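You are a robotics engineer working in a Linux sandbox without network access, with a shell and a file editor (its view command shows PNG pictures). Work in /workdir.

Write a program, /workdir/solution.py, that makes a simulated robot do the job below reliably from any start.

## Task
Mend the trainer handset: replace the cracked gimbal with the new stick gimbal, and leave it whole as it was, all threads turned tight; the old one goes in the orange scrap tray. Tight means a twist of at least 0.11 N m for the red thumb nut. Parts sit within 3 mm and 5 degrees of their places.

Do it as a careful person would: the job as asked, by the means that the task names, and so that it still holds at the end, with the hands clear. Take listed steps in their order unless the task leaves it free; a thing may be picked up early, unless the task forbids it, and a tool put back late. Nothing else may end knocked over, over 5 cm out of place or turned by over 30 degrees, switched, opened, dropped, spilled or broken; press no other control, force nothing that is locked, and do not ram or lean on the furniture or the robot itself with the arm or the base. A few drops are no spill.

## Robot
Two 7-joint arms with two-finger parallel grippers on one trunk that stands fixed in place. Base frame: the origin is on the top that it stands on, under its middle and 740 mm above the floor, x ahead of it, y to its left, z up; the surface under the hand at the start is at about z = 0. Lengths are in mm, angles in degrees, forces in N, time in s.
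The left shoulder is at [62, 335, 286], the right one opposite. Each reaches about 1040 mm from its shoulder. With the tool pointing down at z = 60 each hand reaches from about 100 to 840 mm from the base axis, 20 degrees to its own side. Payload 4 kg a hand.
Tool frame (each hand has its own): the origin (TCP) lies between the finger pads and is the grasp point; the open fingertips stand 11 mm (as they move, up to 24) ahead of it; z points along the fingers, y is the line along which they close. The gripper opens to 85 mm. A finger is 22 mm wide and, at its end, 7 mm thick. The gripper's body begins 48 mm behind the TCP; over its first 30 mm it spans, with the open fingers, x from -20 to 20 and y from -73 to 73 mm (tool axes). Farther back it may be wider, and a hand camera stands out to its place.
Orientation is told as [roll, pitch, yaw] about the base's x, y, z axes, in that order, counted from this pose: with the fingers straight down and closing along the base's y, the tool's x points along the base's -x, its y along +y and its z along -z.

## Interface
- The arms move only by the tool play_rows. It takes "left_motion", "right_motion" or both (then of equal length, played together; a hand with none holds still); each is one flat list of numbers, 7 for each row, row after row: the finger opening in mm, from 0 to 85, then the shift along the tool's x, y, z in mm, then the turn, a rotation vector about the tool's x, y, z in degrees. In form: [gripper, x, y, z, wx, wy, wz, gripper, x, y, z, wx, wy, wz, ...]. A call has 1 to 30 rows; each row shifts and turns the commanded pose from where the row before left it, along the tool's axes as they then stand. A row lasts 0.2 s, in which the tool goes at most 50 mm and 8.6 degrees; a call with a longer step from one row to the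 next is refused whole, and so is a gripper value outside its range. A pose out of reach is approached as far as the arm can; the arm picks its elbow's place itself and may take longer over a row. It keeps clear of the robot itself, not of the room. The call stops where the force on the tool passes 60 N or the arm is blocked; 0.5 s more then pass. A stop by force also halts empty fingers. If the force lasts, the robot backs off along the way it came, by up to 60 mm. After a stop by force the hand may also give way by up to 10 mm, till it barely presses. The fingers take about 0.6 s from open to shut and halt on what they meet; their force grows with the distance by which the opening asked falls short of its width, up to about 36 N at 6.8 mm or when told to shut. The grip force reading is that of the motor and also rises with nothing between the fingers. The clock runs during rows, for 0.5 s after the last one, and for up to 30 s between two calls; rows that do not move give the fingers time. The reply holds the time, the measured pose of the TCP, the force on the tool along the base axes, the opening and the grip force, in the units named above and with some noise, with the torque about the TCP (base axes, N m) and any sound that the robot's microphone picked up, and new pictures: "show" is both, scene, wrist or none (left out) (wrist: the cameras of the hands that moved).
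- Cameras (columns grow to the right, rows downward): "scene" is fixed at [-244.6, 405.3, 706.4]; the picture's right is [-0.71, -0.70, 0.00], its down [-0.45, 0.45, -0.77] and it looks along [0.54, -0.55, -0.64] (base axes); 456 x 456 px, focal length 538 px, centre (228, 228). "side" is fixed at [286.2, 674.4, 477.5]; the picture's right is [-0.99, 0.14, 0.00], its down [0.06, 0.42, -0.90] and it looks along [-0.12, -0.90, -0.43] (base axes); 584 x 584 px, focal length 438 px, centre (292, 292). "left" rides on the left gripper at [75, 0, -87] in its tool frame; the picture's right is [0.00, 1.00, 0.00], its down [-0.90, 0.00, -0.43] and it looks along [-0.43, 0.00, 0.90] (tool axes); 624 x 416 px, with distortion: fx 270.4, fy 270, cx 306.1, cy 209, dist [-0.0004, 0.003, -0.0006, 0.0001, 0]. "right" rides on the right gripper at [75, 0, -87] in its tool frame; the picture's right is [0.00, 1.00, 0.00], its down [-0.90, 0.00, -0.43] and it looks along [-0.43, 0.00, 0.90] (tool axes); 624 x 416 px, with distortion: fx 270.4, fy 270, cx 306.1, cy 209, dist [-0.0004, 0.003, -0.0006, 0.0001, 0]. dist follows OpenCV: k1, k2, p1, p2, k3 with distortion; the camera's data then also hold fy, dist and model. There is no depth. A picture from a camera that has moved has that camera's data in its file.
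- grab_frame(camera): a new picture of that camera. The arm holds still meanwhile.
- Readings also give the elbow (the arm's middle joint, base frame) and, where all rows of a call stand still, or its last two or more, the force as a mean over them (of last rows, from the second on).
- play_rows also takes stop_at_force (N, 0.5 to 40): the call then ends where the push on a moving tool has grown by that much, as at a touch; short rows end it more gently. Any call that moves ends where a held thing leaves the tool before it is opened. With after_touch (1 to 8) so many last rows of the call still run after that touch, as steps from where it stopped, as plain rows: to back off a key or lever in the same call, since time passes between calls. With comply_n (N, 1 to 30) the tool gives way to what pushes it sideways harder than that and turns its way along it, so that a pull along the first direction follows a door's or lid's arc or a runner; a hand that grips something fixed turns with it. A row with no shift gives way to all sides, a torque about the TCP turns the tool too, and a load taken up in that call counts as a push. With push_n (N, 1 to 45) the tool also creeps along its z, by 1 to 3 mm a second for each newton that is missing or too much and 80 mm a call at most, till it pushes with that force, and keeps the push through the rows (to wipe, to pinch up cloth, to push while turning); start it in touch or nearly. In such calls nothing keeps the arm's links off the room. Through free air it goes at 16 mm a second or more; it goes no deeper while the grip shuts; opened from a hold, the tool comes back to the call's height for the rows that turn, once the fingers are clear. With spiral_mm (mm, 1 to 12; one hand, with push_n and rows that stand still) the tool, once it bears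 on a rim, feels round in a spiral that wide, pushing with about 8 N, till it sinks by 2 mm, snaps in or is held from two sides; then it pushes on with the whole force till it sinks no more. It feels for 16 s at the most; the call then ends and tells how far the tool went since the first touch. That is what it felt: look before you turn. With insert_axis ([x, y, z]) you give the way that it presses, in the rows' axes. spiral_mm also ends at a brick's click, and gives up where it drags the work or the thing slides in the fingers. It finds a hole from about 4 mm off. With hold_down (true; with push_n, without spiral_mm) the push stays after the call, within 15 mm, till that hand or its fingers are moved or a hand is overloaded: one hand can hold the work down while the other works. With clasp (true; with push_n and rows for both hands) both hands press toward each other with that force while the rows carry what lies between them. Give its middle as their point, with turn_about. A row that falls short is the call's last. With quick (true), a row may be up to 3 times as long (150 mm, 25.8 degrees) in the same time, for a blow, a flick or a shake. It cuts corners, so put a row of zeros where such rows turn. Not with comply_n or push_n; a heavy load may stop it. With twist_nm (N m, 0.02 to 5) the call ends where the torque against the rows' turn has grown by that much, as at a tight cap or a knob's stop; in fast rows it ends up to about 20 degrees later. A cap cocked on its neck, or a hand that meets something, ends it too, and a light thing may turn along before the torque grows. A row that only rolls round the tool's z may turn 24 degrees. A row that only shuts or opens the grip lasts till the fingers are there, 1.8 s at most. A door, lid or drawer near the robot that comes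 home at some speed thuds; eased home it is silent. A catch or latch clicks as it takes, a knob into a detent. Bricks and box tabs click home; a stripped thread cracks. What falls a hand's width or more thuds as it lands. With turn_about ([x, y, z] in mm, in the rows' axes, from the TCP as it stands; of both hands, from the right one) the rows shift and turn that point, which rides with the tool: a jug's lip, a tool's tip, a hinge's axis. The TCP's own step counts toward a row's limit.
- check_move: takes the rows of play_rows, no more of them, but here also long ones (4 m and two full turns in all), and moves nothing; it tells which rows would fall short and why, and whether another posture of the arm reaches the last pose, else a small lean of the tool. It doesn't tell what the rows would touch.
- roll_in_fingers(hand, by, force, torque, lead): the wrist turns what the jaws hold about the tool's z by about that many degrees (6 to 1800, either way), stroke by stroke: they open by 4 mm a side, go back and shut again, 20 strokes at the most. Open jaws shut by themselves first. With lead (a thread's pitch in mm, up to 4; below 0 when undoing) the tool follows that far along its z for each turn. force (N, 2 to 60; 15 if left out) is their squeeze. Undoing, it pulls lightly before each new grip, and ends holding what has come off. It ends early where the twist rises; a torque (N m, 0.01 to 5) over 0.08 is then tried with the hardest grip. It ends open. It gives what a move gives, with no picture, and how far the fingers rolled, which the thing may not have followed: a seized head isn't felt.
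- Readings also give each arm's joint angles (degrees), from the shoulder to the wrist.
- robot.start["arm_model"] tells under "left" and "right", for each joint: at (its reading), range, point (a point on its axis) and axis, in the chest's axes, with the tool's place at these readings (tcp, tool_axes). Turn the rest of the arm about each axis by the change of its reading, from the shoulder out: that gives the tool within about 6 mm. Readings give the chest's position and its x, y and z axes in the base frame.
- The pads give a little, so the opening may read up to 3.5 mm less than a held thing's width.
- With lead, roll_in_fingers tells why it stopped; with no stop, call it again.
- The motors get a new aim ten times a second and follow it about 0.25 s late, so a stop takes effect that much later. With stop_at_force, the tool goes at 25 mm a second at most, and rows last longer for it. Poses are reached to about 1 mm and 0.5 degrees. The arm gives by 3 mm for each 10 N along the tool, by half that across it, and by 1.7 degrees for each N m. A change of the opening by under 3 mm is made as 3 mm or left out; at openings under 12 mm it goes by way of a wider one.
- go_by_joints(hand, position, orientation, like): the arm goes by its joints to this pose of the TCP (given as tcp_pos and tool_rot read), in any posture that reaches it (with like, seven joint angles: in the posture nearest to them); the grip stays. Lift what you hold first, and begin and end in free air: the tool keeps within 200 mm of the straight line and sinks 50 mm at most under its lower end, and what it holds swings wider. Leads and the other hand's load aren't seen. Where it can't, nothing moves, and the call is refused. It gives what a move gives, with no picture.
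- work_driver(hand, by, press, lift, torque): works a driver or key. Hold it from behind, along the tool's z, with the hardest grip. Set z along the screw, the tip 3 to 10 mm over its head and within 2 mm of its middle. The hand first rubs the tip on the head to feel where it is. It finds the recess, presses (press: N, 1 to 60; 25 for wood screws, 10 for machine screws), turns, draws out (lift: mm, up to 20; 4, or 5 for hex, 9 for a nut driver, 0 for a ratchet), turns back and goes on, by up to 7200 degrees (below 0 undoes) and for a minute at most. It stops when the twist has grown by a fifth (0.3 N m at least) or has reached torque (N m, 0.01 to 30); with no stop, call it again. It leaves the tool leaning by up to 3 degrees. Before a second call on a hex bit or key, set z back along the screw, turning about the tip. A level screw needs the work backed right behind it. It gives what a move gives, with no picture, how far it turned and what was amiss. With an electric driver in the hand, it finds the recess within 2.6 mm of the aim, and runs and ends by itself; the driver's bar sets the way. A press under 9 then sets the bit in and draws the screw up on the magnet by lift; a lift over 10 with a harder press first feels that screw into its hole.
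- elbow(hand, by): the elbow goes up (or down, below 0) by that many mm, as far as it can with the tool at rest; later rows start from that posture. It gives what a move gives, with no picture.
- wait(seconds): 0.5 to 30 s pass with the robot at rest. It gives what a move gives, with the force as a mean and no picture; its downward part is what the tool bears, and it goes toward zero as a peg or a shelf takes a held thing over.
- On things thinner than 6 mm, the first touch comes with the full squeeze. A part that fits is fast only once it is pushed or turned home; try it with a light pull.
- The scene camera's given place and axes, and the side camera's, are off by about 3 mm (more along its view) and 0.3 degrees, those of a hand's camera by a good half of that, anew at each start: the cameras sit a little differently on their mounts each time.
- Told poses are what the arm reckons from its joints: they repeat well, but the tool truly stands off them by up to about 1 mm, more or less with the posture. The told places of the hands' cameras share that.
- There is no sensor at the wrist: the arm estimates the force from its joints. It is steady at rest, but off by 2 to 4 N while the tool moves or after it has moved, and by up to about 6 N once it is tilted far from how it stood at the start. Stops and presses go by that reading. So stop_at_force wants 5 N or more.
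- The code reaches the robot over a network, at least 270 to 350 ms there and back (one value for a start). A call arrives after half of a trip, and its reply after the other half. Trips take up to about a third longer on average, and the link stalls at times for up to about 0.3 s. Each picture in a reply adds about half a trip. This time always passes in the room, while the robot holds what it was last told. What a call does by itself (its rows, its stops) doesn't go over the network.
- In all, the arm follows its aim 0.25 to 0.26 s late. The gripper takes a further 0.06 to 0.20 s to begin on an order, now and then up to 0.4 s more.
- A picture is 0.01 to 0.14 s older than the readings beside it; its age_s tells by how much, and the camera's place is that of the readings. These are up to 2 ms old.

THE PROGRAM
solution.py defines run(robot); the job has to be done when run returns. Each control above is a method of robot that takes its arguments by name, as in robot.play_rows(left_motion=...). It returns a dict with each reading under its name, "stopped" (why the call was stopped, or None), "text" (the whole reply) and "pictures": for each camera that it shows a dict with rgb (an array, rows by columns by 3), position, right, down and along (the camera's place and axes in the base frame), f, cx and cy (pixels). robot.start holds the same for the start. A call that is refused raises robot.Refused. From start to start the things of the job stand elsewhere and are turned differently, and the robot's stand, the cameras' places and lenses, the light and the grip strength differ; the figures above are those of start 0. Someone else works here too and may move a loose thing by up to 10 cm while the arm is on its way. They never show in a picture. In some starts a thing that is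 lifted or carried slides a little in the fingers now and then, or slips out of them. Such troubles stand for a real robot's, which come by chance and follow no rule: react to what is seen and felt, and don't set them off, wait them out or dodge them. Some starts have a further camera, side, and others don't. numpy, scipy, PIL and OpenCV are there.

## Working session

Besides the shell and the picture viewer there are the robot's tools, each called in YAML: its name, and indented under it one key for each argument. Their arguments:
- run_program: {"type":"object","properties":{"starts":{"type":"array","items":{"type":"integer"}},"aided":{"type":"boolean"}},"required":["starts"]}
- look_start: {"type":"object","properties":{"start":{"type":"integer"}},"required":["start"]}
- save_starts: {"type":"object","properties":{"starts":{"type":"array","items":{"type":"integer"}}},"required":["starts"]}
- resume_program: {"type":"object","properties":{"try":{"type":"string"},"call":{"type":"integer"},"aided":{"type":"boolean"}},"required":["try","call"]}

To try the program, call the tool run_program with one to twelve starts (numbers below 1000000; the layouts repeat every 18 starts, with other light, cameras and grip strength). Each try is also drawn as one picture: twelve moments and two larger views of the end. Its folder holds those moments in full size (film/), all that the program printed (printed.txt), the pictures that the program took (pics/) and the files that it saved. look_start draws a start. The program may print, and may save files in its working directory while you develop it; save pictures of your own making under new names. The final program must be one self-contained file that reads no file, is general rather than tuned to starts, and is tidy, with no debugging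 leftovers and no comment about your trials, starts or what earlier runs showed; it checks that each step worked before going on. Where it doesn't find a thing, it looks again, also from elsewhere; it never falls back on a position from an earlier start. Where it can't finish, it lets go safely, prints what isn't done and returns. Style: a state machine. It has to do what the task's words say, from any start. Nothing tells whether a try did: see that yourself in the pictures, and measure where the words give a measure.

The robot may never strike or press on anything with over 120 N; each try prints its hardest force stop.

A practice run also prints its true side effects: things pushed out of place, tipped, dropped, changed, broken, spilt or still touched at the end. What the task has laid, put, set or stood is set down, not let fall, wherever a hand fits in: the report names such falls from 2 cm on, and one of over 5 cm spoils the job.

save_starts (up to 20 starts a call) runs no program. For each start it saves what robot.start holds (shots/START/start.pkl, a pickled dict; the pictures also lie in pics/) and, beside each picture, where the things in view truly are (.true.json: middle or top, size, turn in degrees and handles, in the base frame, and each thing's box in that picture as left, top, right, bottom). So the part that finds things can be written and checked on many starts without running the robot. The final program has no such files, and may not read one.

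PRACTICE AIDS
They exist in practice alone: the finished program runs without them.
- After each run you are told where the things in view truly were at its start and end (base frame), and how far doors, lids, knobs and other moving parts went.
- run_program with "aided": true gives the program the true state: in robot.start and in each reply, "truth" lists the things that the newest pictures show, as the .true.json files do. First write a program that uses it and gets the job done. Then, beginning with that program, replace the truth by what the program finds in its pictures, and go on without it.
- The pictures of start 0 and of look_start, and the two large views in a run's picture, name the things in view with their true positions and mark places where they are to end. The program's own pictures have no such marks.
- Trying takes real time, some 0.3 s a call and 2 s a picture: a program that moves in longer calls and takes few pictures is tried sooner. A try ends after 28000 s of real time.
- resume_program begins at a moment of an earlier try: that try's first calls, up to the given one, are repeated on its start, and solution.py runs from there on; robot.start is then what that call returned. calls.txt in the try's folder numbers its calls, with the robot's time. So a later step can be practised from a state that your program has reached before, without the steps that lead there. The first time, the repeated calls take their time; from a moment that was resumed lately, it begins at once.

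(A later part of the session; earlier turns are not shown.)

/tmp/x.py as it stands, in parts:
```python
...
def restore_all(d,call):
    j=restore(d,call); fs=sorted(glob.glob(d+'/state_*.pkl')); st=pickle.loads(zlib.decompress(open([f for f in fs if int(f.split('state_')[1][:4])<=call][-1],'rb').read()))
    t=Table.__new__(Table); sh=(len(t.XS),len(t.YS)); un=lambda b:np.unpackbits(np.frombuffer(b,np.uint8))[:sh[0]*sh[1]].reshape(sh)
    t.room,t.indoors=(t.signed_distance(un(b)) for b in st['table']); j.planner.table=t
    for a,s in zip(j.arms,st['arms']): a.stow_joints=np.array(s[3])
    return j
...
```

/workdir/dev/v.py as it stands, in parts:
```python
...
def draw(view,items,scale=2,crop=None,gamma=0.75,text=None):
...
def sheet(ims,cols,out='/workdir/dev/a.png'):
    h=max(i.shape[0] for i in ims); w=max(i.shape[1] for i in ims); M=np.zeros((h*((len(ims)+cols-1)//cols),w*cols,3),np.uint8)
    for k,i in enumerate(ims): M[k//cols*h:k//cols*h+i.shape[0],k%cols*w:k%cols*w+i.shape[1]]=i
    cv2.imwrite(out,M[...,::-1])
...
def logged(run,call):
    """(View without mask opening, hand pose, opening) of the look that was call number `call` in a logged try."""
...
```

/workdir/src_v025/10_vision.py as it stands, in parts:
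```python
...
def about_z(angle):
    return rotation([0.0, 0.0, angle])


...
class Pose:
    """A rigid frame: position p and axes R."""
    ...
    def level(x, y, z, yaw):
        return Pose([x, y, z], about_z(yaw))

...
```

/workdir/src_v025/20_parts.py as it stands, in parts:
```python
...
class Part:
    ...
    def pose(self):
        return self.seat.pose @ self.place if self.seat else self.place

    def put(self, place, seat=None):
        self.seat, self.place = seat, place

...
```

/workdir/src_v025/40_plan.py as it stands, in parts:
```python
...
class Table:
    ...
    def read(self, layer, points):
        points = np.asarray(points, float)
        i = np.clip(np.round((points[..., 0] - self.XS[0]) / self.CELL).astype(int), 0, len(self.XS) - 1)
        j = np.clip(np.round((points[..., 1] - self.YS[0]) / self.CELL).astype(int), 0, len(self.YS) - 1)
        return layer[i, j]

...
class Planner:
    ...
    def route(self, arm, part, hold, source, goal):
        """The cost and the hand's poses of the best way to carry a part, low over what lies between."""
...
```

View /workdir/dev/a.png

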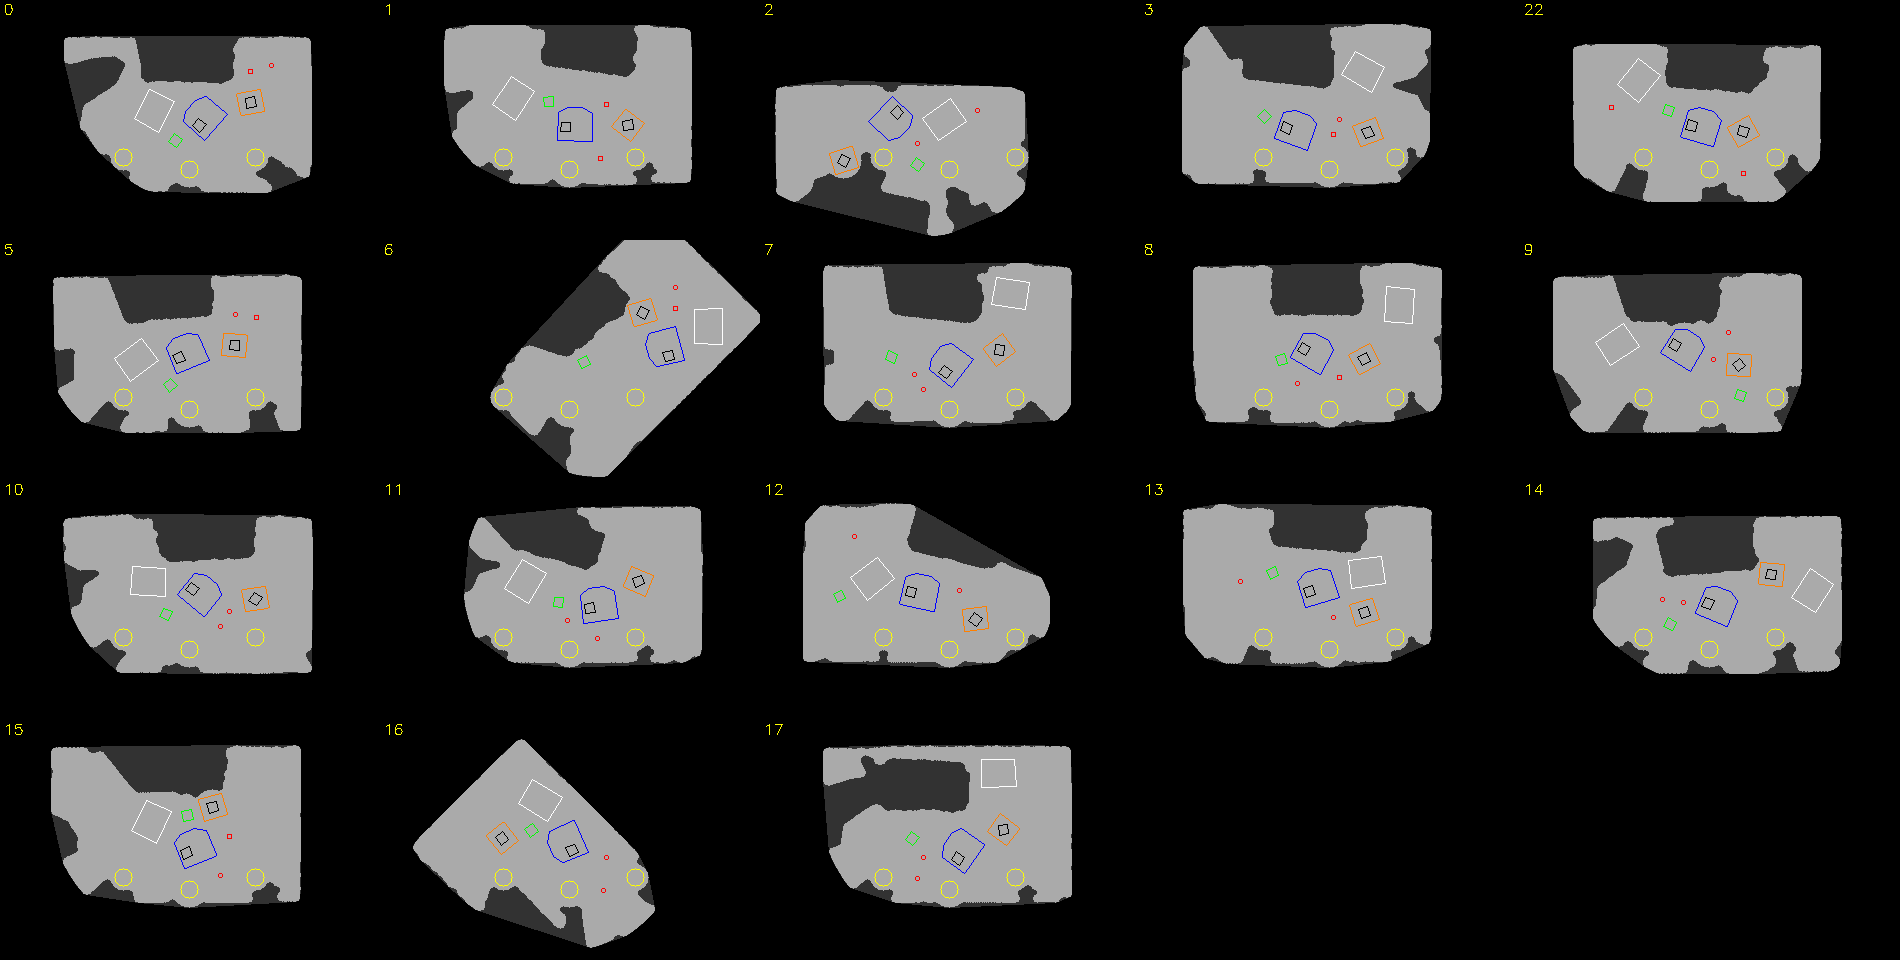

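View /workdir/start0/pics/000_scene.png

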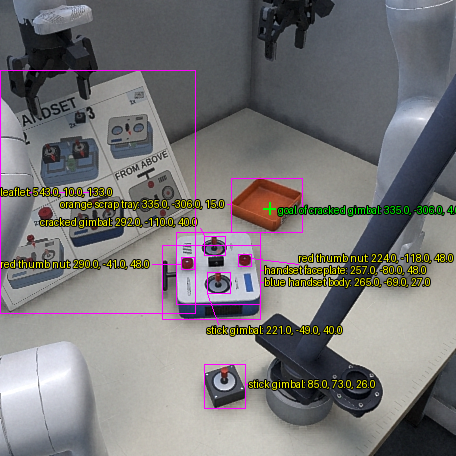

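```bash
cd /workdir; ls runs | tail -10; grep -n '!!\|DROP' runs/025_start1/log.txt | head -40; cat dev/lg.py
```

```text
024_start6
024_start8
025_start1
025_start11
025_start14
025_start15
025_start2
025_start3
025_start6
025_start7
895: 564.0 c354  DROP faceplate at <-101.6 138.0 30.0 y29.0>
897: 567.3 c355  !! d
960: 681.0 c389     !! the right hand did not get through: it fell short
961: 681.0 c389    !! the right hand did not get through: it fell short
962: 681.0 c389   !! the right hand did not get through: it fell short
963: 681.0 c389  !! the right hand did not get through: it fell short
1034: 768.7 c419  DROP cracked gimbal at <81.3 -17.5 68.0 y-3.1>
1036: 770.6 c420  !! d
1117: 919.4 c460     !! something has slipped out of the right hand
1118: 919.4 c460    !! something has slipped out of the right hand
1119: 919.4 c460   !! something has slipped out of the right hand
1120: 919.4 c460  !! something has slipped out of the right hand
1358:1328.3 c572    !! the new gimbal is not where it was
1359:1328.3 c572   !! the new gimbal is not where it was
1360:1328.3 c572  !! the new gimbal is not where it was
1438:1496.3 c608   DROP new gimbal at <48.7 60.2 68.0 y11.0>
1440:1501.2 c609   !! d
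1441:1501.2 c609  !! d
1645:1783.7 c696    !! something has slipped out of the right hand
1646:1783.7 c696   !! something has slipped out of the right hand
1647:1783.7 c696  !! something has slipped out of the right hand
1754:1879.2 c736    !! something has slipped out of the left hand
1755:1879.2 c736   !! something has slipped out of the left hand
1756:1879.2 c736  !! something has slipped out of the left hand
2275:2220.4 c931    !! the handset is not where it was
2276:2220.4 c931   !! the handset is not where it was
2277:2220.4 c931  !! the handset is not where it was
import sys,re
# usage: lg.py run from to [drop-regex]
run,a,b=sys.argv[1],int(sys.argv[2]),int(sys.argv[3]); drop=sys.argv[4] if len(sys.argv)>4 else None
for l in open(f'/workdir/runs/{run}/log.txt'):
    m=re.match(r'\s*[\d.]+ c(\d+) ',l)
    if m and a<=int(m[1])<=b:
        l=re.sub(r' +',' ',l.strip()); l=l.split(' ',1)[1]
        if drop and re.search(drop,l): continue
        l=re.sub(r' j3 -?\d+ j7 -?\d+','',l).replace(', ',' ').replace('. play ','').replace('handset faceplate','plate').replace('red thumb ','').replace('.0 ',' ').replace('.0]',']').replace('score ','s').replace('seen ','v')
        print(l[:190])
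```

```bash
cd /workdir; python dev/lg.py 025_start1 383 392 TRUE; echo; python dev/lg.py 025_start1 922 940 
```

```text
c383 r 1 [12] [281.4 145.5 67.1] [10.2 -0.1 -126.3] F [0.1 0.7 1] M 0.18 w 31.8
c384 r 5 [12] [285.1 142.3 45.3] [10.2 -0.1 -126.3] F [-1 2.8 0.8] M 0.16 w 31.8
c385 r 1 [284.8 142.4 45.5] [10.1 -0.1 -125.8] F [-1.1 0.6 0.4] M 0.18 w 11.9
c386 look right
c386 fit PLATE <295.2 136.6 -21.4 y-35.8 t10.3> d [-0.1 1.5 0.8] [-0.4 -0.2 0. ] s0.94 v0.72
c386 set_down <460 220 -38 y-45.4>
c386 carry <460 220 -38 y-45.4>
c387 r 12 [284.2 142.8 113.6] [10.1 -0.1 -125.8] F [-0.8 1.4 -1.6] M -0.04 w 11.9
c388 r 12 [460.5 220.9 51.8] [0.4 -0.1 -135.5] F [-3.4 -1.7 9.8] M -0.01 w 12.2
c389 r 12 [284.6 141.1 107.5] [10 -0.1 -125.8] F [-2.2 -0.9 -0.5] M 0.27 w 11.9
c389 !! the right hand did not get through: it fell short
c389 !! the right hand did not get through: it fell short
c389 !! the right hand did not get through: it fell short
c389 !! the right hand did not get through: it fell short
c389 recover
c390 r 1 [284.4 140.9 106.3] [9.9 -0.3 -125.8] F [-3.2 -0.1 -0.4] M 0.32 w 11.9
c390 park [284.4 140.9 106.3]
c390 plan -> (60.74,right,<0 0 68.7 y-90.0>,<250 265 -38 y-26.7>)
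c390 set_down <250 265 -38 y-26.7>
c390 carry <250 265 -38 y-26.7>
c391 r 1 [284.2 140.4 112.1] [9.9 -0.2 -125.8] F [-0.7 4 -1.2] M 0.13 w 11.9
c392 r 10 [250 265.8 44.3] [-0.3 0.3 -116.6] F [-0.9 1.3 -3.2] M 0.23 w 11.9
c392 lower <250 265 -38 y-26.7>

c922 l 16 [0.14] [260.3 -33.4 70.9] [-0.3 0.1 -21.7] F [0.2 -0.8 0] M 0.02 w 20.3
c922 regrip thumb nut 140.00
c923 l 1 [260.3 -33.4 70.9] [-0.3 0.2 -21.6] F [0.3 -0.5 0.1] M 0.02 w 32.5
c924 look left
c924 TRUE nut [260 -34 52] y136 t0
c924 fit CLOSED <208.9 -40.4 0 y-83.1> d [ 0.5 -0.1 0. ] [0. 0. 0.1] s0.92 v0.72
c925 l 1 [12] [259.6 -34.3 72.8] [0.1 -0.1 -22] F [0.5 -0.2 0.5] M 0.06 w 32.5
c926 l 24 [259.3 -34.6 72.8] [0.2 -0.1 -101.2] F [1.6 0.6 -0.7] M -0.08 w 32.5
c927 l 1 [259.7 -34.2 72.6] [0.2 -0.1 -101.4] F [2.2 0.4 -0.6] M -0.09 w 21.3
c928 l 24 [0.14] [259.8 -34.3 72.3] [-0.2 0.1 157.3] F [0 0.1 -0.6] M 0.09 w 20.3 STOP stopped in row 10 (left hand): the torque grew by the amount asked; the commanded pose is now the measu
c928 turned_along thumb nut -280.00
c929 look left
c929 TRUE blue handset body [224 -39 27] y-84 t0
c929 TRUE stick gimbal [205 6 40] y-84 t0
c929 TRUE stick gimbal [215 -87 40] y-174 t0
c929 TRUE plate [210 -41 48] y-84 t0
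c929 TRUE nut [160 -46 48] y117 t0
c929 TRUE nut [261 -35 52] y44 t0
c929 fit CLOSED <210.3 -40.9 0 y-83.9> d [0.6 1.3 0. ] [ 0. 0. -0.8] s0.92 v0.54
c929 turned_along -> 0.81
c930 l 15 [0.14] [258.8 -34.3 71.8] [-0.1 -0.1 -21.7] F [1.1 -1.9 -2.1] M 0.26 w 20.3 STOP stopped in row 15 (left hand): the torque grew by the amount asked; the commanded pose is now the m
c930 turned_along thumb nut -178.59
c931 look left
c931 TRUE blue handset body [220 -38 27] y-83 t0
c931 TRUE stick gimbal [201 6 40] y-83 t0
c931 TRUE stick gimbal [212 -86 40] y-173 t0
c931 TRUE plate [206 -40 48] y-83 t0
c931 TRUE nut [156 -46 48] y118 t0
c931 TRUE nut [257 -34 52] y-135 t0
c931 fit CLOSED <210.1 -39.8 0 y-83.2> d [-1.1 -0.1 0. ] [0. 0. 0.8] s0.33 v0.73
c931 fit CLOSED <209 -40 0 y-86.5> d [ 2.7 -1.1 0. ] [0. 0. 1.4] s0.51 v0.74
c931 fit CLOSED <210.1 -34.9 0 y-90.2> d [1.1 0.1 0. ] [0. 0. 1.7] s0.18 v0.75
c931 fit CLOSED <211.7 -30.5 0 y-94.8> d [0.2 1.4 0. ] [0. 0. 1.1] s0.19 v0.77
c931 fit CLOSED <212 -27.3 0 y-98.2> d [0.4 1.4 0. ] [0. 0. 1.7] s0.11 v0.79
c931 fit CLOSED <211.7 -22.5 0 y-102.9> d [-0.7 -0. 0. ] [0. 0. 1.] s0.08 v0.79
c931 fit CLOSED <212.4 -18.1 0 y-109.2> d [-1.5 -0.6 0. ] [ 0. 0. -1.3] s0.08 v0.87
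c931 fit CLOSED <213.3 -15.1 0 y-113.3> d [-1.1 -0.9 0. ] [ 0. 0. -1.3] s0.10 v0.91
c931 fit CLOSED <214.4 -14.8 0 y-116.7> d [1.8 0. 0. ] [ 0. 0. -0.8] s0.12 v0.95
c931 fit CLOSED <216.5 -11.1 0 y-121.1> d [1.1 0.2 0. ] [ 0. 0. -1.2] s0.06 v1.00
c931 fit CLOSED <221.1 -7.7 0 y-123.1> d [-0.8 2.4 0. ] [0. 0. 0.9] s0.03 v1.00
c931 fit CLOSED <222 -4.6 0 y-128.9> d [-0.3 1.3 0. ] [ 0. 0. -0.9] s0.04 v1.00
c931 fit CLOSED <222.1 -1.3 0 y-134.7> d [ 0.6 -0.7 0. ] [ 0. 0. -2.7] s0.04 v1.00
c931 !! the handset is not where it was
c931 !! the handset is not where it was
c931 !! the handset is not where it was
c931 recover
c932 l 1 [258.8 -34.3 71.8] [-0.1 -0.1 -21.6] F [0.9 -1.7 -2.1] M 0.25 w 32.5
c933 l 3 [258.9 -34 150.4] [-0.2 -0.1 -21.6] F [0.8 -0.2 -0.9] M -0.14 w 32.5
c933 ===== DO_UP_NUTS real 3381
c933 tighten thumb nut
c933 drive thumb nut -1080.00
c933 regrip thumb nut 140.00
c933 approach left thumb nut <0 0 27.3 y-149.1>
c933 travel left <261 -35.5 150 y118.8>
c934 . go_b l 0 [260.6 -35.4 149.7] [-0.1 -0.1 118.7] F [0.8 0.2 -0.4] M 0 w 32.5
c935 l 1 [260.7 -35.3 149.8] [-0.1 -0.1 118.7] F [1 0.2 -0.3] M 0.01 w 32.5
c936 look left
c936 fit CLOSED <206 -40.1 0 y-83.3> d [-1.2 -4.2 0. ] [0. 0. 0.6] s0.97 v0.75
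c937 l 12 [12] [256.5 -34 93.4] [-0.1 -0.2 119.2] F [0.6 -1.3 0.9] M -0.15 w 32.5
c938 look left
c938 fit CLOSED <206.5 -39.9 0 y-83.3> d [-0.1 0.5 0. ] [ 0. 0. -0.] s0.94 v0.59
c939 l 1 [12] [256.6 -33.9 93.7] [-0.1 -0.2 119.2] F [0.5 -1.3 0.9] M -0.15 w 32.5
c940 l 5 [12] [256.9 -34.1 71.9] [-0.1 -0.2 119.2] F [0.8 0.5 1.1] M 0.01 w 32.5
```

```bash
cd /workdir; python dev/lg.py 025_start1 350 396 | grep 'TRUE\|DROP\|plan' | cut -c1-120; grep -n 'TRUE leaflet' runs/025_start1/log.txt | head -3; grep -n "TRUE red" runs/025_start1/log.txt | awk -F'c' '{print}' | sed -n '1,400p' | awk '{ if ($0 ~ / c(3[0-9][0-9]) /) print }' | tail -8
```

```text
c354 DROP faceplate at <-101.6 138 30 y29.0>
c361 TRUE stick gimbal [341 103 26] y-86 t0
c361 TRUE plate [288 141 25] y-36 t10
c390 plan -> (60.74,right,<0 0 68.7 y-90.0>,<250 265 -38 y-26.7>)
13:  10.5 c4    TRUE leaflet [594.0, -93.0, 133.0] y-97.0 t0
820: 518.8 c324       TRUE red thumb nut [254.0, 0.0, 53.0] y77.0 t0
826: 520.3 c326       TRUE red thumb nut [254.0, 0.0, 53.0] y88.0 t1
832: 521.8 c328       TRUE red thumb nut [254.0, 0.0, 53.0] y99.0 t1
838: 523.4 c330       TRUE red thumb nut [254.0, 0.0, 53.0] y110.0 t1
844: 525.0 c332       TRUE red thumb nut [254.0, 0.0, 53.0] y121.0 t1
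850: 526.5 c334       TRUE red thumb nut [254.0, 0.0, 53.0] y132.0 t1
856: 528.7 c336     TRUE red thumb nut [254.0, 0.0, 60.0] y132.0 t1
874: 543.4 c344      TRUE red thumb nut [385.0, -126.0, 7.0] y128.0 t0
```

```bash
cd /workdir; grep -n "TRUE stick gimbal" runs/025_start1/log.txt | awk '{ if ($0 ~ / c(3[5-9][0-9]|4[0-9][0-9]|5[0-9][0-9]) /) print }' | cut -c1-110 | head -12; python dev/lg.py 025_start1 392 400 | cut -c1-140; ls runs/025_start1 | head -30; ls runs/025_start1/pics | wc -l; sed -n 30,80p dev/v.py
```

```text
908: 576.0 c361       TRUE stick gimbal [341.0, 103.0, 26.0] y-86.0 t0
985: 703.2 c399       TRUE stick gimbal [478.0, 165.0, 26.0] y-92.0 t0
c392 r 10 [250 265.8 44.3] [-0.3 0.3 -116.6] F [-0.9 1.3 -3.2] M 0.23 w 11.9
c392 lower <250 265 -38 y-26.7>
c393 r 13 [6] [249.4 265 31] [-0.3 0.2 -116.6] F [-1.7 0.4 1.6] M 0.1 w 11.9 STOP stopped in row 11 (right hand): the force on the tool chan
c393 lower -> 0.30
c393 release <250 265 -38 y-26.7>
c394 r 1 [249.5 265.3 31.2] [-0.3 0.2 -116.6] F [-1.6 0.5 2.1] M 0.1 w 31.8
c395 r 4 [249.6 265.1 54] [-0.3 0.3 -116.6] F [-0.4 -0.2 0.3] M 0.18 w 31.8
c396 r 4 [249.2 264.7 149.8] [-0.3 0.2 -116.6] F [-0.5 0.4 0] M 0.34 w 31.8
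c396 retrieve faceplate
c396 find_fallen faceplate
c396 travel right <250 265 225 y112.3>
c397 . go_b r 0 [250.1 265.4 224.9] [-0.2 -0.1 112.6] F [-1.3 -0.4 0.8] M 0.06 w 31.8
c398 r 1 [250.2 265.4 225.1] [-0.2 -0.1 112.2] F [-1 -0.5 1.2] M 0.02 w 85.0
c399 look right
c399 TRUE stick gimbal [478 165 26] y-92 t0
c399 TRUE plate [249 266 10] y-27 t0
c399 travel right <250 265 175 y-156.7>
c400 . go_b r 0 [250 264.9 175.3] [0.2 0 -156.9] F [-0.3 2.7 0.4] M 0.09 w 85.0
calls.txt
film
film.png
log.txt
pics
printed.txt
solution.py
state_0000_survey.pkl
state_0010_make_room.pkl
state_0026_inspect.pkl
state_0036_undo_nuts.pkl
state_0344_lift_plate.pkl
state_0405_lift_plate.pkl
state_0405_scrap_old.pkl
state_0545_scrap_old.pkl
state_0569_fit_new.pkl
state_0597_fit_new.pkl
state_0662_fit_new.pkl
state_0683_fit_plate.pkl
state_0708_fit_plate.pkl
state_0748_fit_plate.pkl
state_0768_do_up_nuts.pkl
state_0933_do_up_nuts.pkl
state_1044_check.pkl
state_1044_put_back.pkl
728
12:[(276,148,-102),(166,389,142),(151,-130,-83),(549,-20,-103)],13:[(302,56,-73),(382,284,-69),(186,-176,-72),(606,62,-94)],14:[(191,-34,-112),(129,195,-117),(374,-312,-96),(480,11,-86)],
15:[(198,-33,-68),(439,9,-71),(409,-120,-74),(594,58,-90)],16:[(237,4,23),(85,154,54),(255,336,39),None],17:[(192,-67,-35),(253,187,141),(297,-273,-127),(498,121,-93)]}
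def survey_views(n):
    d=glob.glob(f'/workdir/runs/01[23]_start{n}')[0]; out=[]
    for f in sorted(glob.glob(d+'/pics/*.png')):
        if '000_' in f and ('left' in f or 'right' in f) or ('scene' in f and '000_' not in f): continue
        v=View(pic_of(f),85); v.name=f.split('/')[-1][:-4]; out.append(v)
    return out
LAY=[0,1,2,3,22,5,6,7,8,9,10,11,12,13,14,15,16,17]
def logged(run,call):
    """(View without mask opening, hand pose, opening) of the look that was call number `call` in a logged try."""
    import re
    d=glob.glob(f'/workdir/runs/{run}')[0]; looks=[]; last={}; mount={}
    for line in open(d+'/log.txt'):
        m=re.match(r'\s*[\d.]+ c(\d+) +\. \w+ (\w) \d+ .*?(\[[^\]]*,[^\]]*\]) (\[[^\]]*,[^\]]*\]) F .* w ([\d.-]+)',line)
        if m: last[m[2]]=(Pose(eval(m[3]),Rotation.from_euler('xyz',eval(m[4]),degrees=True).as_matrix()),float(m[5]))
        m=re.search(r'calibrate (\[.*?\])',line)
        if m: mount[looks[-1][1]]=np.array(eval(m[1]))
        m=re.match(r'\s*[\d.]+ c(\d+) +look (\w+)\s*$',line)
        if m: looks.append((int(m[1]),m[2],*last.get(m[2][0],(None,85))))
    files=[f for f in sorted(glob.glob(d+'/pics/*.png'),key=lambda f:int(f.split('/')[-1].split('_')[0])) if '/000_' not in f]
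    k=[l[0] for l in looks].index(call); _,h,pose,w=looks[k]
    return View(pic_of(files[k]),w,mount.get(h)),pose,w
def fits_in_log(run,kind,minscore=0.3):
    import re
    out=[]; seen=set()
    for line in open(glob.glob(f'/workdir/runs/{run}')[0]+'/log.txt'):
        m=re.match(r'\s*[\d.]+ c(\d+) +fit (\w+) <([\d.-]+) ([\d.-]+) ([\d.-]+) y([\d.-]+).*score ([\d.]+)',line)
        if m and m[2]==kind and float(m[7])>minscore and m[1] not in seen: seen.add(m[1]); out.append((int(m[1]),Pose.level(*map(float,m.groups()[2:6]))))
    return out
def fit_dims(items,build,x0,spread=ON_TABLE,reaches=(4,3,2,2)):
    """items: (view, pose). Alternates pose fits and shape parameter fits."""
    x=np.array(x0,float); poses=[p for _,p in items]
    for reach in reaches:
        sh=build(x); poses=[fit([v],sh,p,spread,(reach,2)).pose for (v,_),p in zip(items,poses)]
        ms=[match_edges(v,sh,p,reach) for (v,_),p in zip(items,poses)]
        idx=[[int(np.argmin(np.abs(sh.points-q).sum(1))) for q in m.points] for m in ms]
        free=np.flatnonzero(spread); n=len(x)
        def err(y):
            s=build(y[:n]); out=[]
            for k,(m,i,p) in enumerate(zip(ms,idx,poses)):
                c=np.zeros(6); c[free]=y[n+k*len(free):n+(k+1)*len(free)]
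                out.append(edge_errors(m._replace(points=s.points[i]),p.nudged(c)))
            return np.concatenate(out+[0.05*y[n:],0.05*(y[:n]-x0)])
        r=least_squares(err,np.r_[x,np.zeros(len(items)*len(free))],loss='soft_l1',f_scale=0.5,max_nfev=8); x=r.x[:n]
    sh=build(x); fs=[fit([v],sh,p,spread) for (v,_),p in zip(items,poses)]
    print('dims',x,'rms',np.sqrt(np.mean(np.minimum(r.fun**2,4))).round(2),'scores',np.round([f.score for f in fs],2))
    return x,fs
def looks_after(run,call,n=4):
    import re
    cs=[int(m[1]) for l in open(f'/workdir/runs/{run}/log.txt') for m in [re.match(r'\s*[\d.]+ c(\d+) +look \w+\s*$',l)] if m and int(m[1])>call]
```

```bash
cd /workdir; cat > /tmp/x2.py <<'EOF'
exec(open('/workdir/dev/v.py').read())
ims=[]
for c in (361,386,399):
    v,p,w=logged('025_start1',c); ims.append(draw(v,[],scale=1,text=str(c)))
sheet(ims,3)
EOF
python /tmp/x2.py; grep -n " c35[4-9] \| c36[0-9] \| c37[0-9] \| c38[0-2] " runs/025_start1/log.txt | grep -v '\. go_b\|travel\|look' | cut -c1-200 | head -30
```

```text
894: 564.0 c354  . play l 8  [208.3, -21.8, 110.7] [0.0, 0.0, 25.6] F [-0.1, -1.1, -0.9] M -0.06 w 11.9 j3 -1 j7 86  
895: 564.0 c354  DROP faceplate at <-101.6 138.0 30.0 y29.0>
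896: 567.3 c355  . play l 10  [298.0, 146.0, 98.4] [-0.2, 0.2, 57.6] F [0.2, -0.6, 0.4] M 0.0 w 0.0 j3 8 j7 91  
897: 567.3 c355  !! d
898: 567.3 c355 recover
899: 568.3 c356  . play l 1  [298.1, 146.0, 98.4] [-0.2, 0.2, 57.6] F [0.1, -0.5, 0.4] M 0.0 w 0.0 j3 8 j7 91  
900: 569.5 c357  . play l 1  [298.1, 146.0, 98.3] [-0.2, 0.2, 57.6] F [0.1, -0.6, 0.4] M 0.0 w 11.9 j3 8 j7 91  
901: 570.7 c358  . play l 2  [298.0, 145.7, 150.8] [-0.1, 0.1, 57.6] F [-0.6, -0.3, -0.4] M -0.07 w 11.9 j3 8 j7 88  
902: 570.7 c358  retrieve faceplate
903: 570.7 c358   find_fallen faceplate
906: 576.0 c360    . play l 1  [297.7, 145.8, 225.0] [-0.1, 0.0, 2.2] F [-0.5, -0.3, -0.2] M -0.05 w 84.7 j3 -1 j7 140  
908: 576.0 c361       TRUE stick gimbal [341.0, 103.0, 26.0] y-86.0 t0
909: 576.0 c361       TRUE handset faceplate [288.0, 141.0, 25.0] y-36.0 t10
919: 594.7 c367    spot faceplate (.,.,.,.) [298.2 145.7 -38. ] 110.00
920: 594.7 c367    spot -> False
921: 594.7 c367    search PLATE within 110 <294.0 135.7 -22.4 y-36.0 t10.2> 0.99 <293.9 135.6 -22.5 y144.0 t10.2> 0.72 <355.0 68.8 -6.7 y121.3 t9.8> 0.31
929: 627.6 c372     . play l 1  [288.1, 140.0, 150.3] [0.1, 0.1, 91.3] F [0.1, -0.5, -0.9] M 0.0 w 84.7 j3 -1 j7 49  
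935: 639.6 c376    search PLATE within 25 <294.1 135.4 -22.4 y-36.0 t10.2> 0.99 <294.1 135.4 -22.4 y144.0 t10.1> 0.67 <311.7 128.2 -19.0 y140.2 t13.6> 0.19
936: 639.6 c376   find_fallen -> (.,.,.,.)
937: 639.6 c376   may_stay faceplate
938: 639.6 c376   may_stay -> False
939: 639.6 c376   rescue faceplate
940: 639.6 c376   rescue -> (152.98,right,<0.0 0.0 68.7 y-90.0>,<460.0 220.0 -38.0 y-45.4>)
941: 639.6 c376   pick_up faceplate (152.98,right,<0.0 0.0 68.7 y-90.0>,<460.0 220.0 -38.0 y-45.4>)
942: 639.6 c376    approach right faceplate <0.0 0.0 68.7 y-90.0>
944: 645.6 c377      . play l 1  [288.1, 140.3, 150.0] [-0.1, -0.1, -79.8] F [-0.8, -0.8, 0.1] M -0.04 w 84.7 j3 2 j7 -139  
948: 662.0 c381     . play r 1  [281.4, 144.7, 149.8] [10.2, -0.1, -126.3] F [-0.3, -0.3, 0.4] M 0.02 w 31.8 j3 -1 j7 -22  
949: 666.2 c382     . play r 17 [12] [281.4, 145.6, 67.2] [10.2, -0.1, -126.3] F [0.0, 0.8, 1.0] M 0.19 w 31.8 j3 -0 j7 -25  
```

View /workdir/dev/a.png

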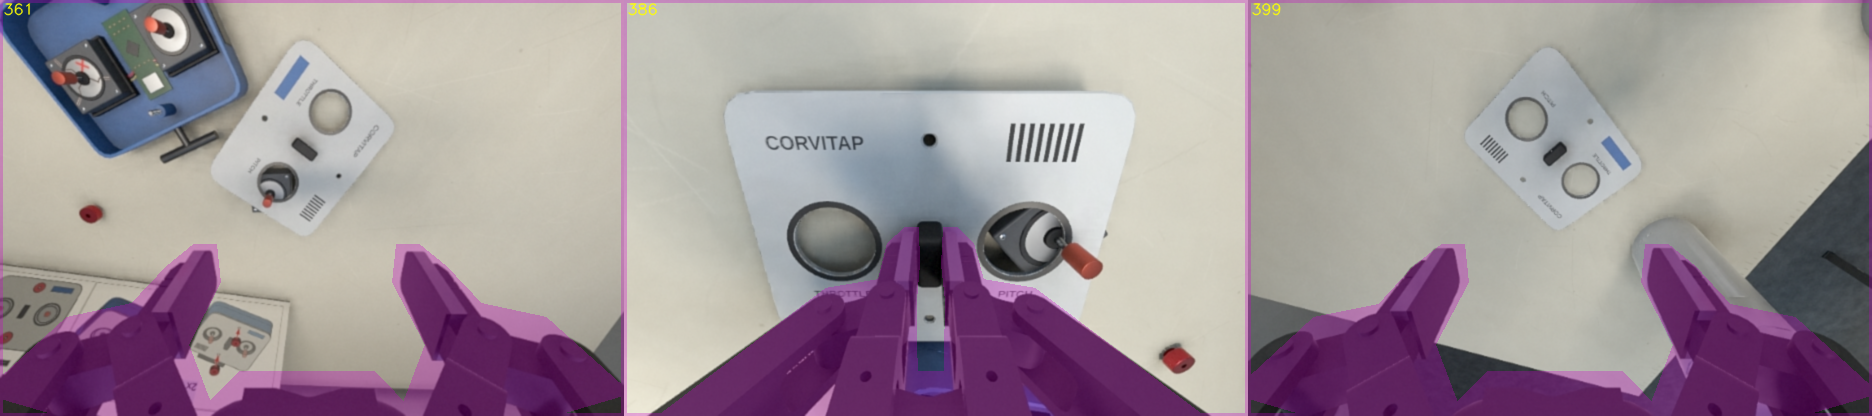

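```bash
cd /workdir; cat /tmp/x.py | head -40; sed -n 1,40p dev/t_sight.py
```

```text
exec(open('/workdir/dev/t_sight.py').read().split("if __name__")[0])
def restore_all(d,call):
    j=restore(d,call); fs=sorted(glob.glob(d+'/state_*.pkl')); st=pickle.loads(zlib.decompress(open([f for f in fs if int(f.split('state_')[1][:4])<=call][-1],'rb').read()))
    t=Table.__new__(Table); sh=(len(t.XS),len(t.YS)); un=lambda b:np.unpackbits(np.frombuffer(b,np.uint8))[:sh[0]*sh[1]].reshape(sh)
    t.room,t.indoors=(t.signed_distance(un(b)) for b in st['table']); j.planner.table=t
    for a,s in zip(j.arms,st['arms']): a.stow_joints=np.array(s[3])
    return j
j=restore_all('runs/025_start7',500); t=j.planner.table
P=Pose([440.6,-200.4,34],Rotation.from_euler('xyz',[0,-40,-178.5],degrees=True).as_matrix())
for dz in (0,14,60,116):
    b=hand_balls(P.shifted(dz*UP)); print(dz,'clear',t.clearance(b),'\n',np.c_[b,t.read(t.room,b)].round().astype(int)[[2,3,4,5,6,7,8,9]].tolist())
print('room along x=480:',[int(t.read(t.room,[480,y])) for y in range(-200,-90,10)])
run='025_start14'
cs=[c for c in looks_after(run,442,4)]; views=[logged(run,c)[0] for c in cs]
for v in views: v.camera=v.told; v.doubt=3; v.slack=1.7
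sh=open_body(-1.0); m,pose=calibrate(views,sh,Pose.level(201,-48,0,-87)); print(cs,m,pose.p)
sheet([draw(v,[(sh,pose)],1) for v in views],2)
exec(open('/workdir/dev/v.py').read())
import re,zlib
class Fake:
    def __init__(s): s.start=pickle.load(open('/workdir/shots/0/start.pkl','rb'))
def restore(d,call):
    fs=sorted(glob.glob(d+'/state_*.pkl')); later=[f for f in fs if int(f.split('state_')[1][:4])>call]
    st=pickle.loads(zlib.decompress(open(later[0] if later else fs[-1],'rb').read())); j=Job(Fake()); ps=j.planner.parts
    for p,(pl,seat) in zip(ps,st['parts']): p.put(pl and Pose(*pl),None if seat is None else ps[seat])
    return j
def events(run):
    for f in sorted(glob.glob(f'/workdir/runs/{run}*/log.txt')):
        d=os.path.dirname(f); looks=[]; wide=[]; true={}; key=None; done=None
        for l in open(f):
            l=re.sub(r' +',' ',l.strip()); m=re.match(r'[\d.]+ c(\d+) (.*)',l)
            if not m: continue
            c,l=int(m[1]),m[2]
            if l.startswith('retrieve'): key={'handset':'blue handset body','thumb':'red thumb nut','faceplate':'handset faceplate','cracked':'cracked gimbal','new':'stick gimbal'}[l.split()[1]]
            elif l.startswith('find_fallen') and '->' not in l: looks=[]
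            elif re.match(r'look \w+$',l): looks.append(c)
            elif l.startswith('TRUE'):
                t=re.match(r'TRUE (.*?) (\[.*?\]) y(\S+) t(\S+)',l); true[t[1]]=(np.array(eval(t[2])),float(t[4]))
            elif l.startswith('search') and done!=c:
                done=c
                if 'within 110' in l: wide=looks
                if key in true: yield d,c,key,true[key],(looks if len(looks)>2 or 'within 110' in l else looks+wide),'within 110' in l
                looks=[]
def setup(d,c,key,true,calls):
    j=restore(d,c); run=os.path.basename(d)
    part={'handset faceplate':j.plate,'cracked gimbal':j.old,'stick gimbal':j.new}.get(key)
    if part is None:
        part=j.nuts[0]; j.nuts[1].put(None)
    part.put(part.on_table(*true[0][:2],0)); part.fallen=True
    return j,part,[logged(run,k)[0] for k in calls]
def verdict(part,found,true):
    mid=found.pose.at([0,0,(part.underside+part.top)/2]); e=np.linalg.norm(mid-true[0]); et=abs(found.pose.tilt-true[1])
    return f"{'ok ' if e<3 and et<12 else 'BAD'} e{e:.1f} t{found.pose.tilt:.0f}/{true[1]:.0f} s{found.score:.2f}"
if __name__=='__main__':
    for d,c,key,true,calls,wide in events(sys.argv[1]):
        if wide or not re.search(sys.argv[2],key) or not calls: continue
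        j,part,views=setup(d,c,key,true,calls); t0=time.time(); middle=true[0]+[3,-2,0]
```

```bash
cd /workdir; head -6 /tmp/x.py > dev/t_restore.py; cat > /tmp/x3.py <<'EOF'
exec(open('/workdir/dev/t_restore.py').read())
j=restore_all('runs/025_start1',343); pl=j.planner
print([(p.name,p.place and p.pose.p.round(),p.seat and p.seat.name) for p in pl.parts])
src=Pose([294.1,135.4,-22.4],Rotation.from_euler('xyz',[10.2,-0.1,-126.3],degrees=True).as_matrix()@about_z(90))
j.plate.put(src); j.plate.fallen=True; hold=Pose.level(0,0,68.7,-90)
c,way=pl.route(j.arms[1],j.plate,hold,src,Pose.level(460,220,-38,-45.4))
print(c,[w.p.round().tolist() for w in way])
EOF
python /tmp/x3.py; grep -n "spot new\|spot ->" -A0 runs/025_start1/log.txt | head; sed -n 1,16p runs/025_start1/log.txt | cut -c1-150; grep "c38[78]" runs/025_start1/calls.txt | head -3;  sed -n 386,390p runs/025_start1/calls.txt | cut -c1-900
```

```text
22:  25.5 c10 spot -> True
--
24:  25.5 c10 spot -> True
25:  25.5 c10 spot new gimbal (.,.,.,.)
26:  25.5 c10 spot -> True
--
920: 594.7 c367    spot -> False
--
997: 721.9 c405    spot -> True
--
   0.0 c0 ===== SURVEY real 0
   1.3 c1 . play l 3  [535.5, 93.3, 320.0] [0.0, 0.0, 0.0] F [-0.3, -0.3, 0.7] M 0.02 w 85.0 j3 -30 j7 143  
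   2.3 c2 . play r 1  [470.6, -366.1, 319.7] [0.0, -0.1, 0.1] F [-1.0, 0.2, 1.2] M 0.34 w 85.0 j3 72 j7 -150  
  10.5 c3 . go_b l 0  [459.1, 44.7, 370.3] [-0.1, 0.2, 144.4] F [0.6, 0.4, -0.4] M -0.13 w 85.0 j3 -1 j7 -0  
  10.5 c4 look left
  10.5 c4    TRUE blue handset body [207.0, -27.0, 27.0] y-91.0 t0
  10.5 c4    TRUE stick gimbal [194.0, 20.0, 40.0] y-91.0 t0
  10.5 c4    TRUE stick gimbal [342.0, 103.0, 26.0] y-85.0 t0
  10.5 c4    TRUE handset faceplate [193.0, -27.0, 48.0] y-91.0 t0
  10.5 c4    TRUE red thumb nut [142.0, -26.0, 48.0] y-91.0 t0
  10.5 c4    TRUE red thumb nut [244.0, -27.0, 48.0] y-91.0 t0
  10.5 c4    TRUE cracked gimbal [193.0, -74.0, 40.0] y-91.0 t0
  10.5 c4    TRUE leaflet [594.0, -93.0, 133.0] y-97.0 t0
  10.5 c4    TRUE orange scrap tray [221.0, -295.0, 15.0] y-128.0 t0
  13.2 c5 . go_b l 0  [396.3, 161.6, 661.0] [0.0, 32.9, 153.6] F [0.2, -1.3, 0.3] M -0.01 w 85.0 j3 1 j7 -0  
  13.2 c6 look left
386 671.1 s grab_frame
387 674.5 s play_rows
388 677.8 s play_rows
389 681.0 s play_rows
390 682.2 s play_rowsTraceback (most recent call last):
  File "/tmp/x3.py", line 2, in <module>
    j=restore_all('runs/025_start1',343); pl=j.planner
                                             ^^^^^^^^^
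AttributeError: 'NoneType' object has no attribute 'planner'
```

```bash
cd /workdir; head -7 /tmp/x.py > dev/t_restore.py; python /tmp/x3.py
```

```text
[('handset', array([208., -22.,   0.]), None), ('faceplate', array([208., -22.,   0.]), 'handset'), ('scrap tray', array([ 216., -295.,    0.]), None), ('cracked gimbal', array([228., -64.,  14.]), 'handset'), ('sound gimbal', array([188.,  21.,  14.]), 'handset'), ('new gimbal', array([339., 103.,   0.]), None), ('thumb nut', array([  85., -155.,    0.]), None), ('thumb nut', array([ 385., -126.,    0.]), None)]
23.573054556246692 [[284.0, 143.0, 114.0], [302.0, 150.0, 112.0], [319.0, 158.0, 109.0], [337.0, 166.0, 107.0], [355.0, 174.0, 106.0], [372.0, 181.0, 104.0], [390.0, 189.0, 103.0], [407.0, 197.0, 101.0], [425.0, 205.0, 100.0], [442.0, 212.0, 46.0], [460.0, 220.0, 45.0]]
```

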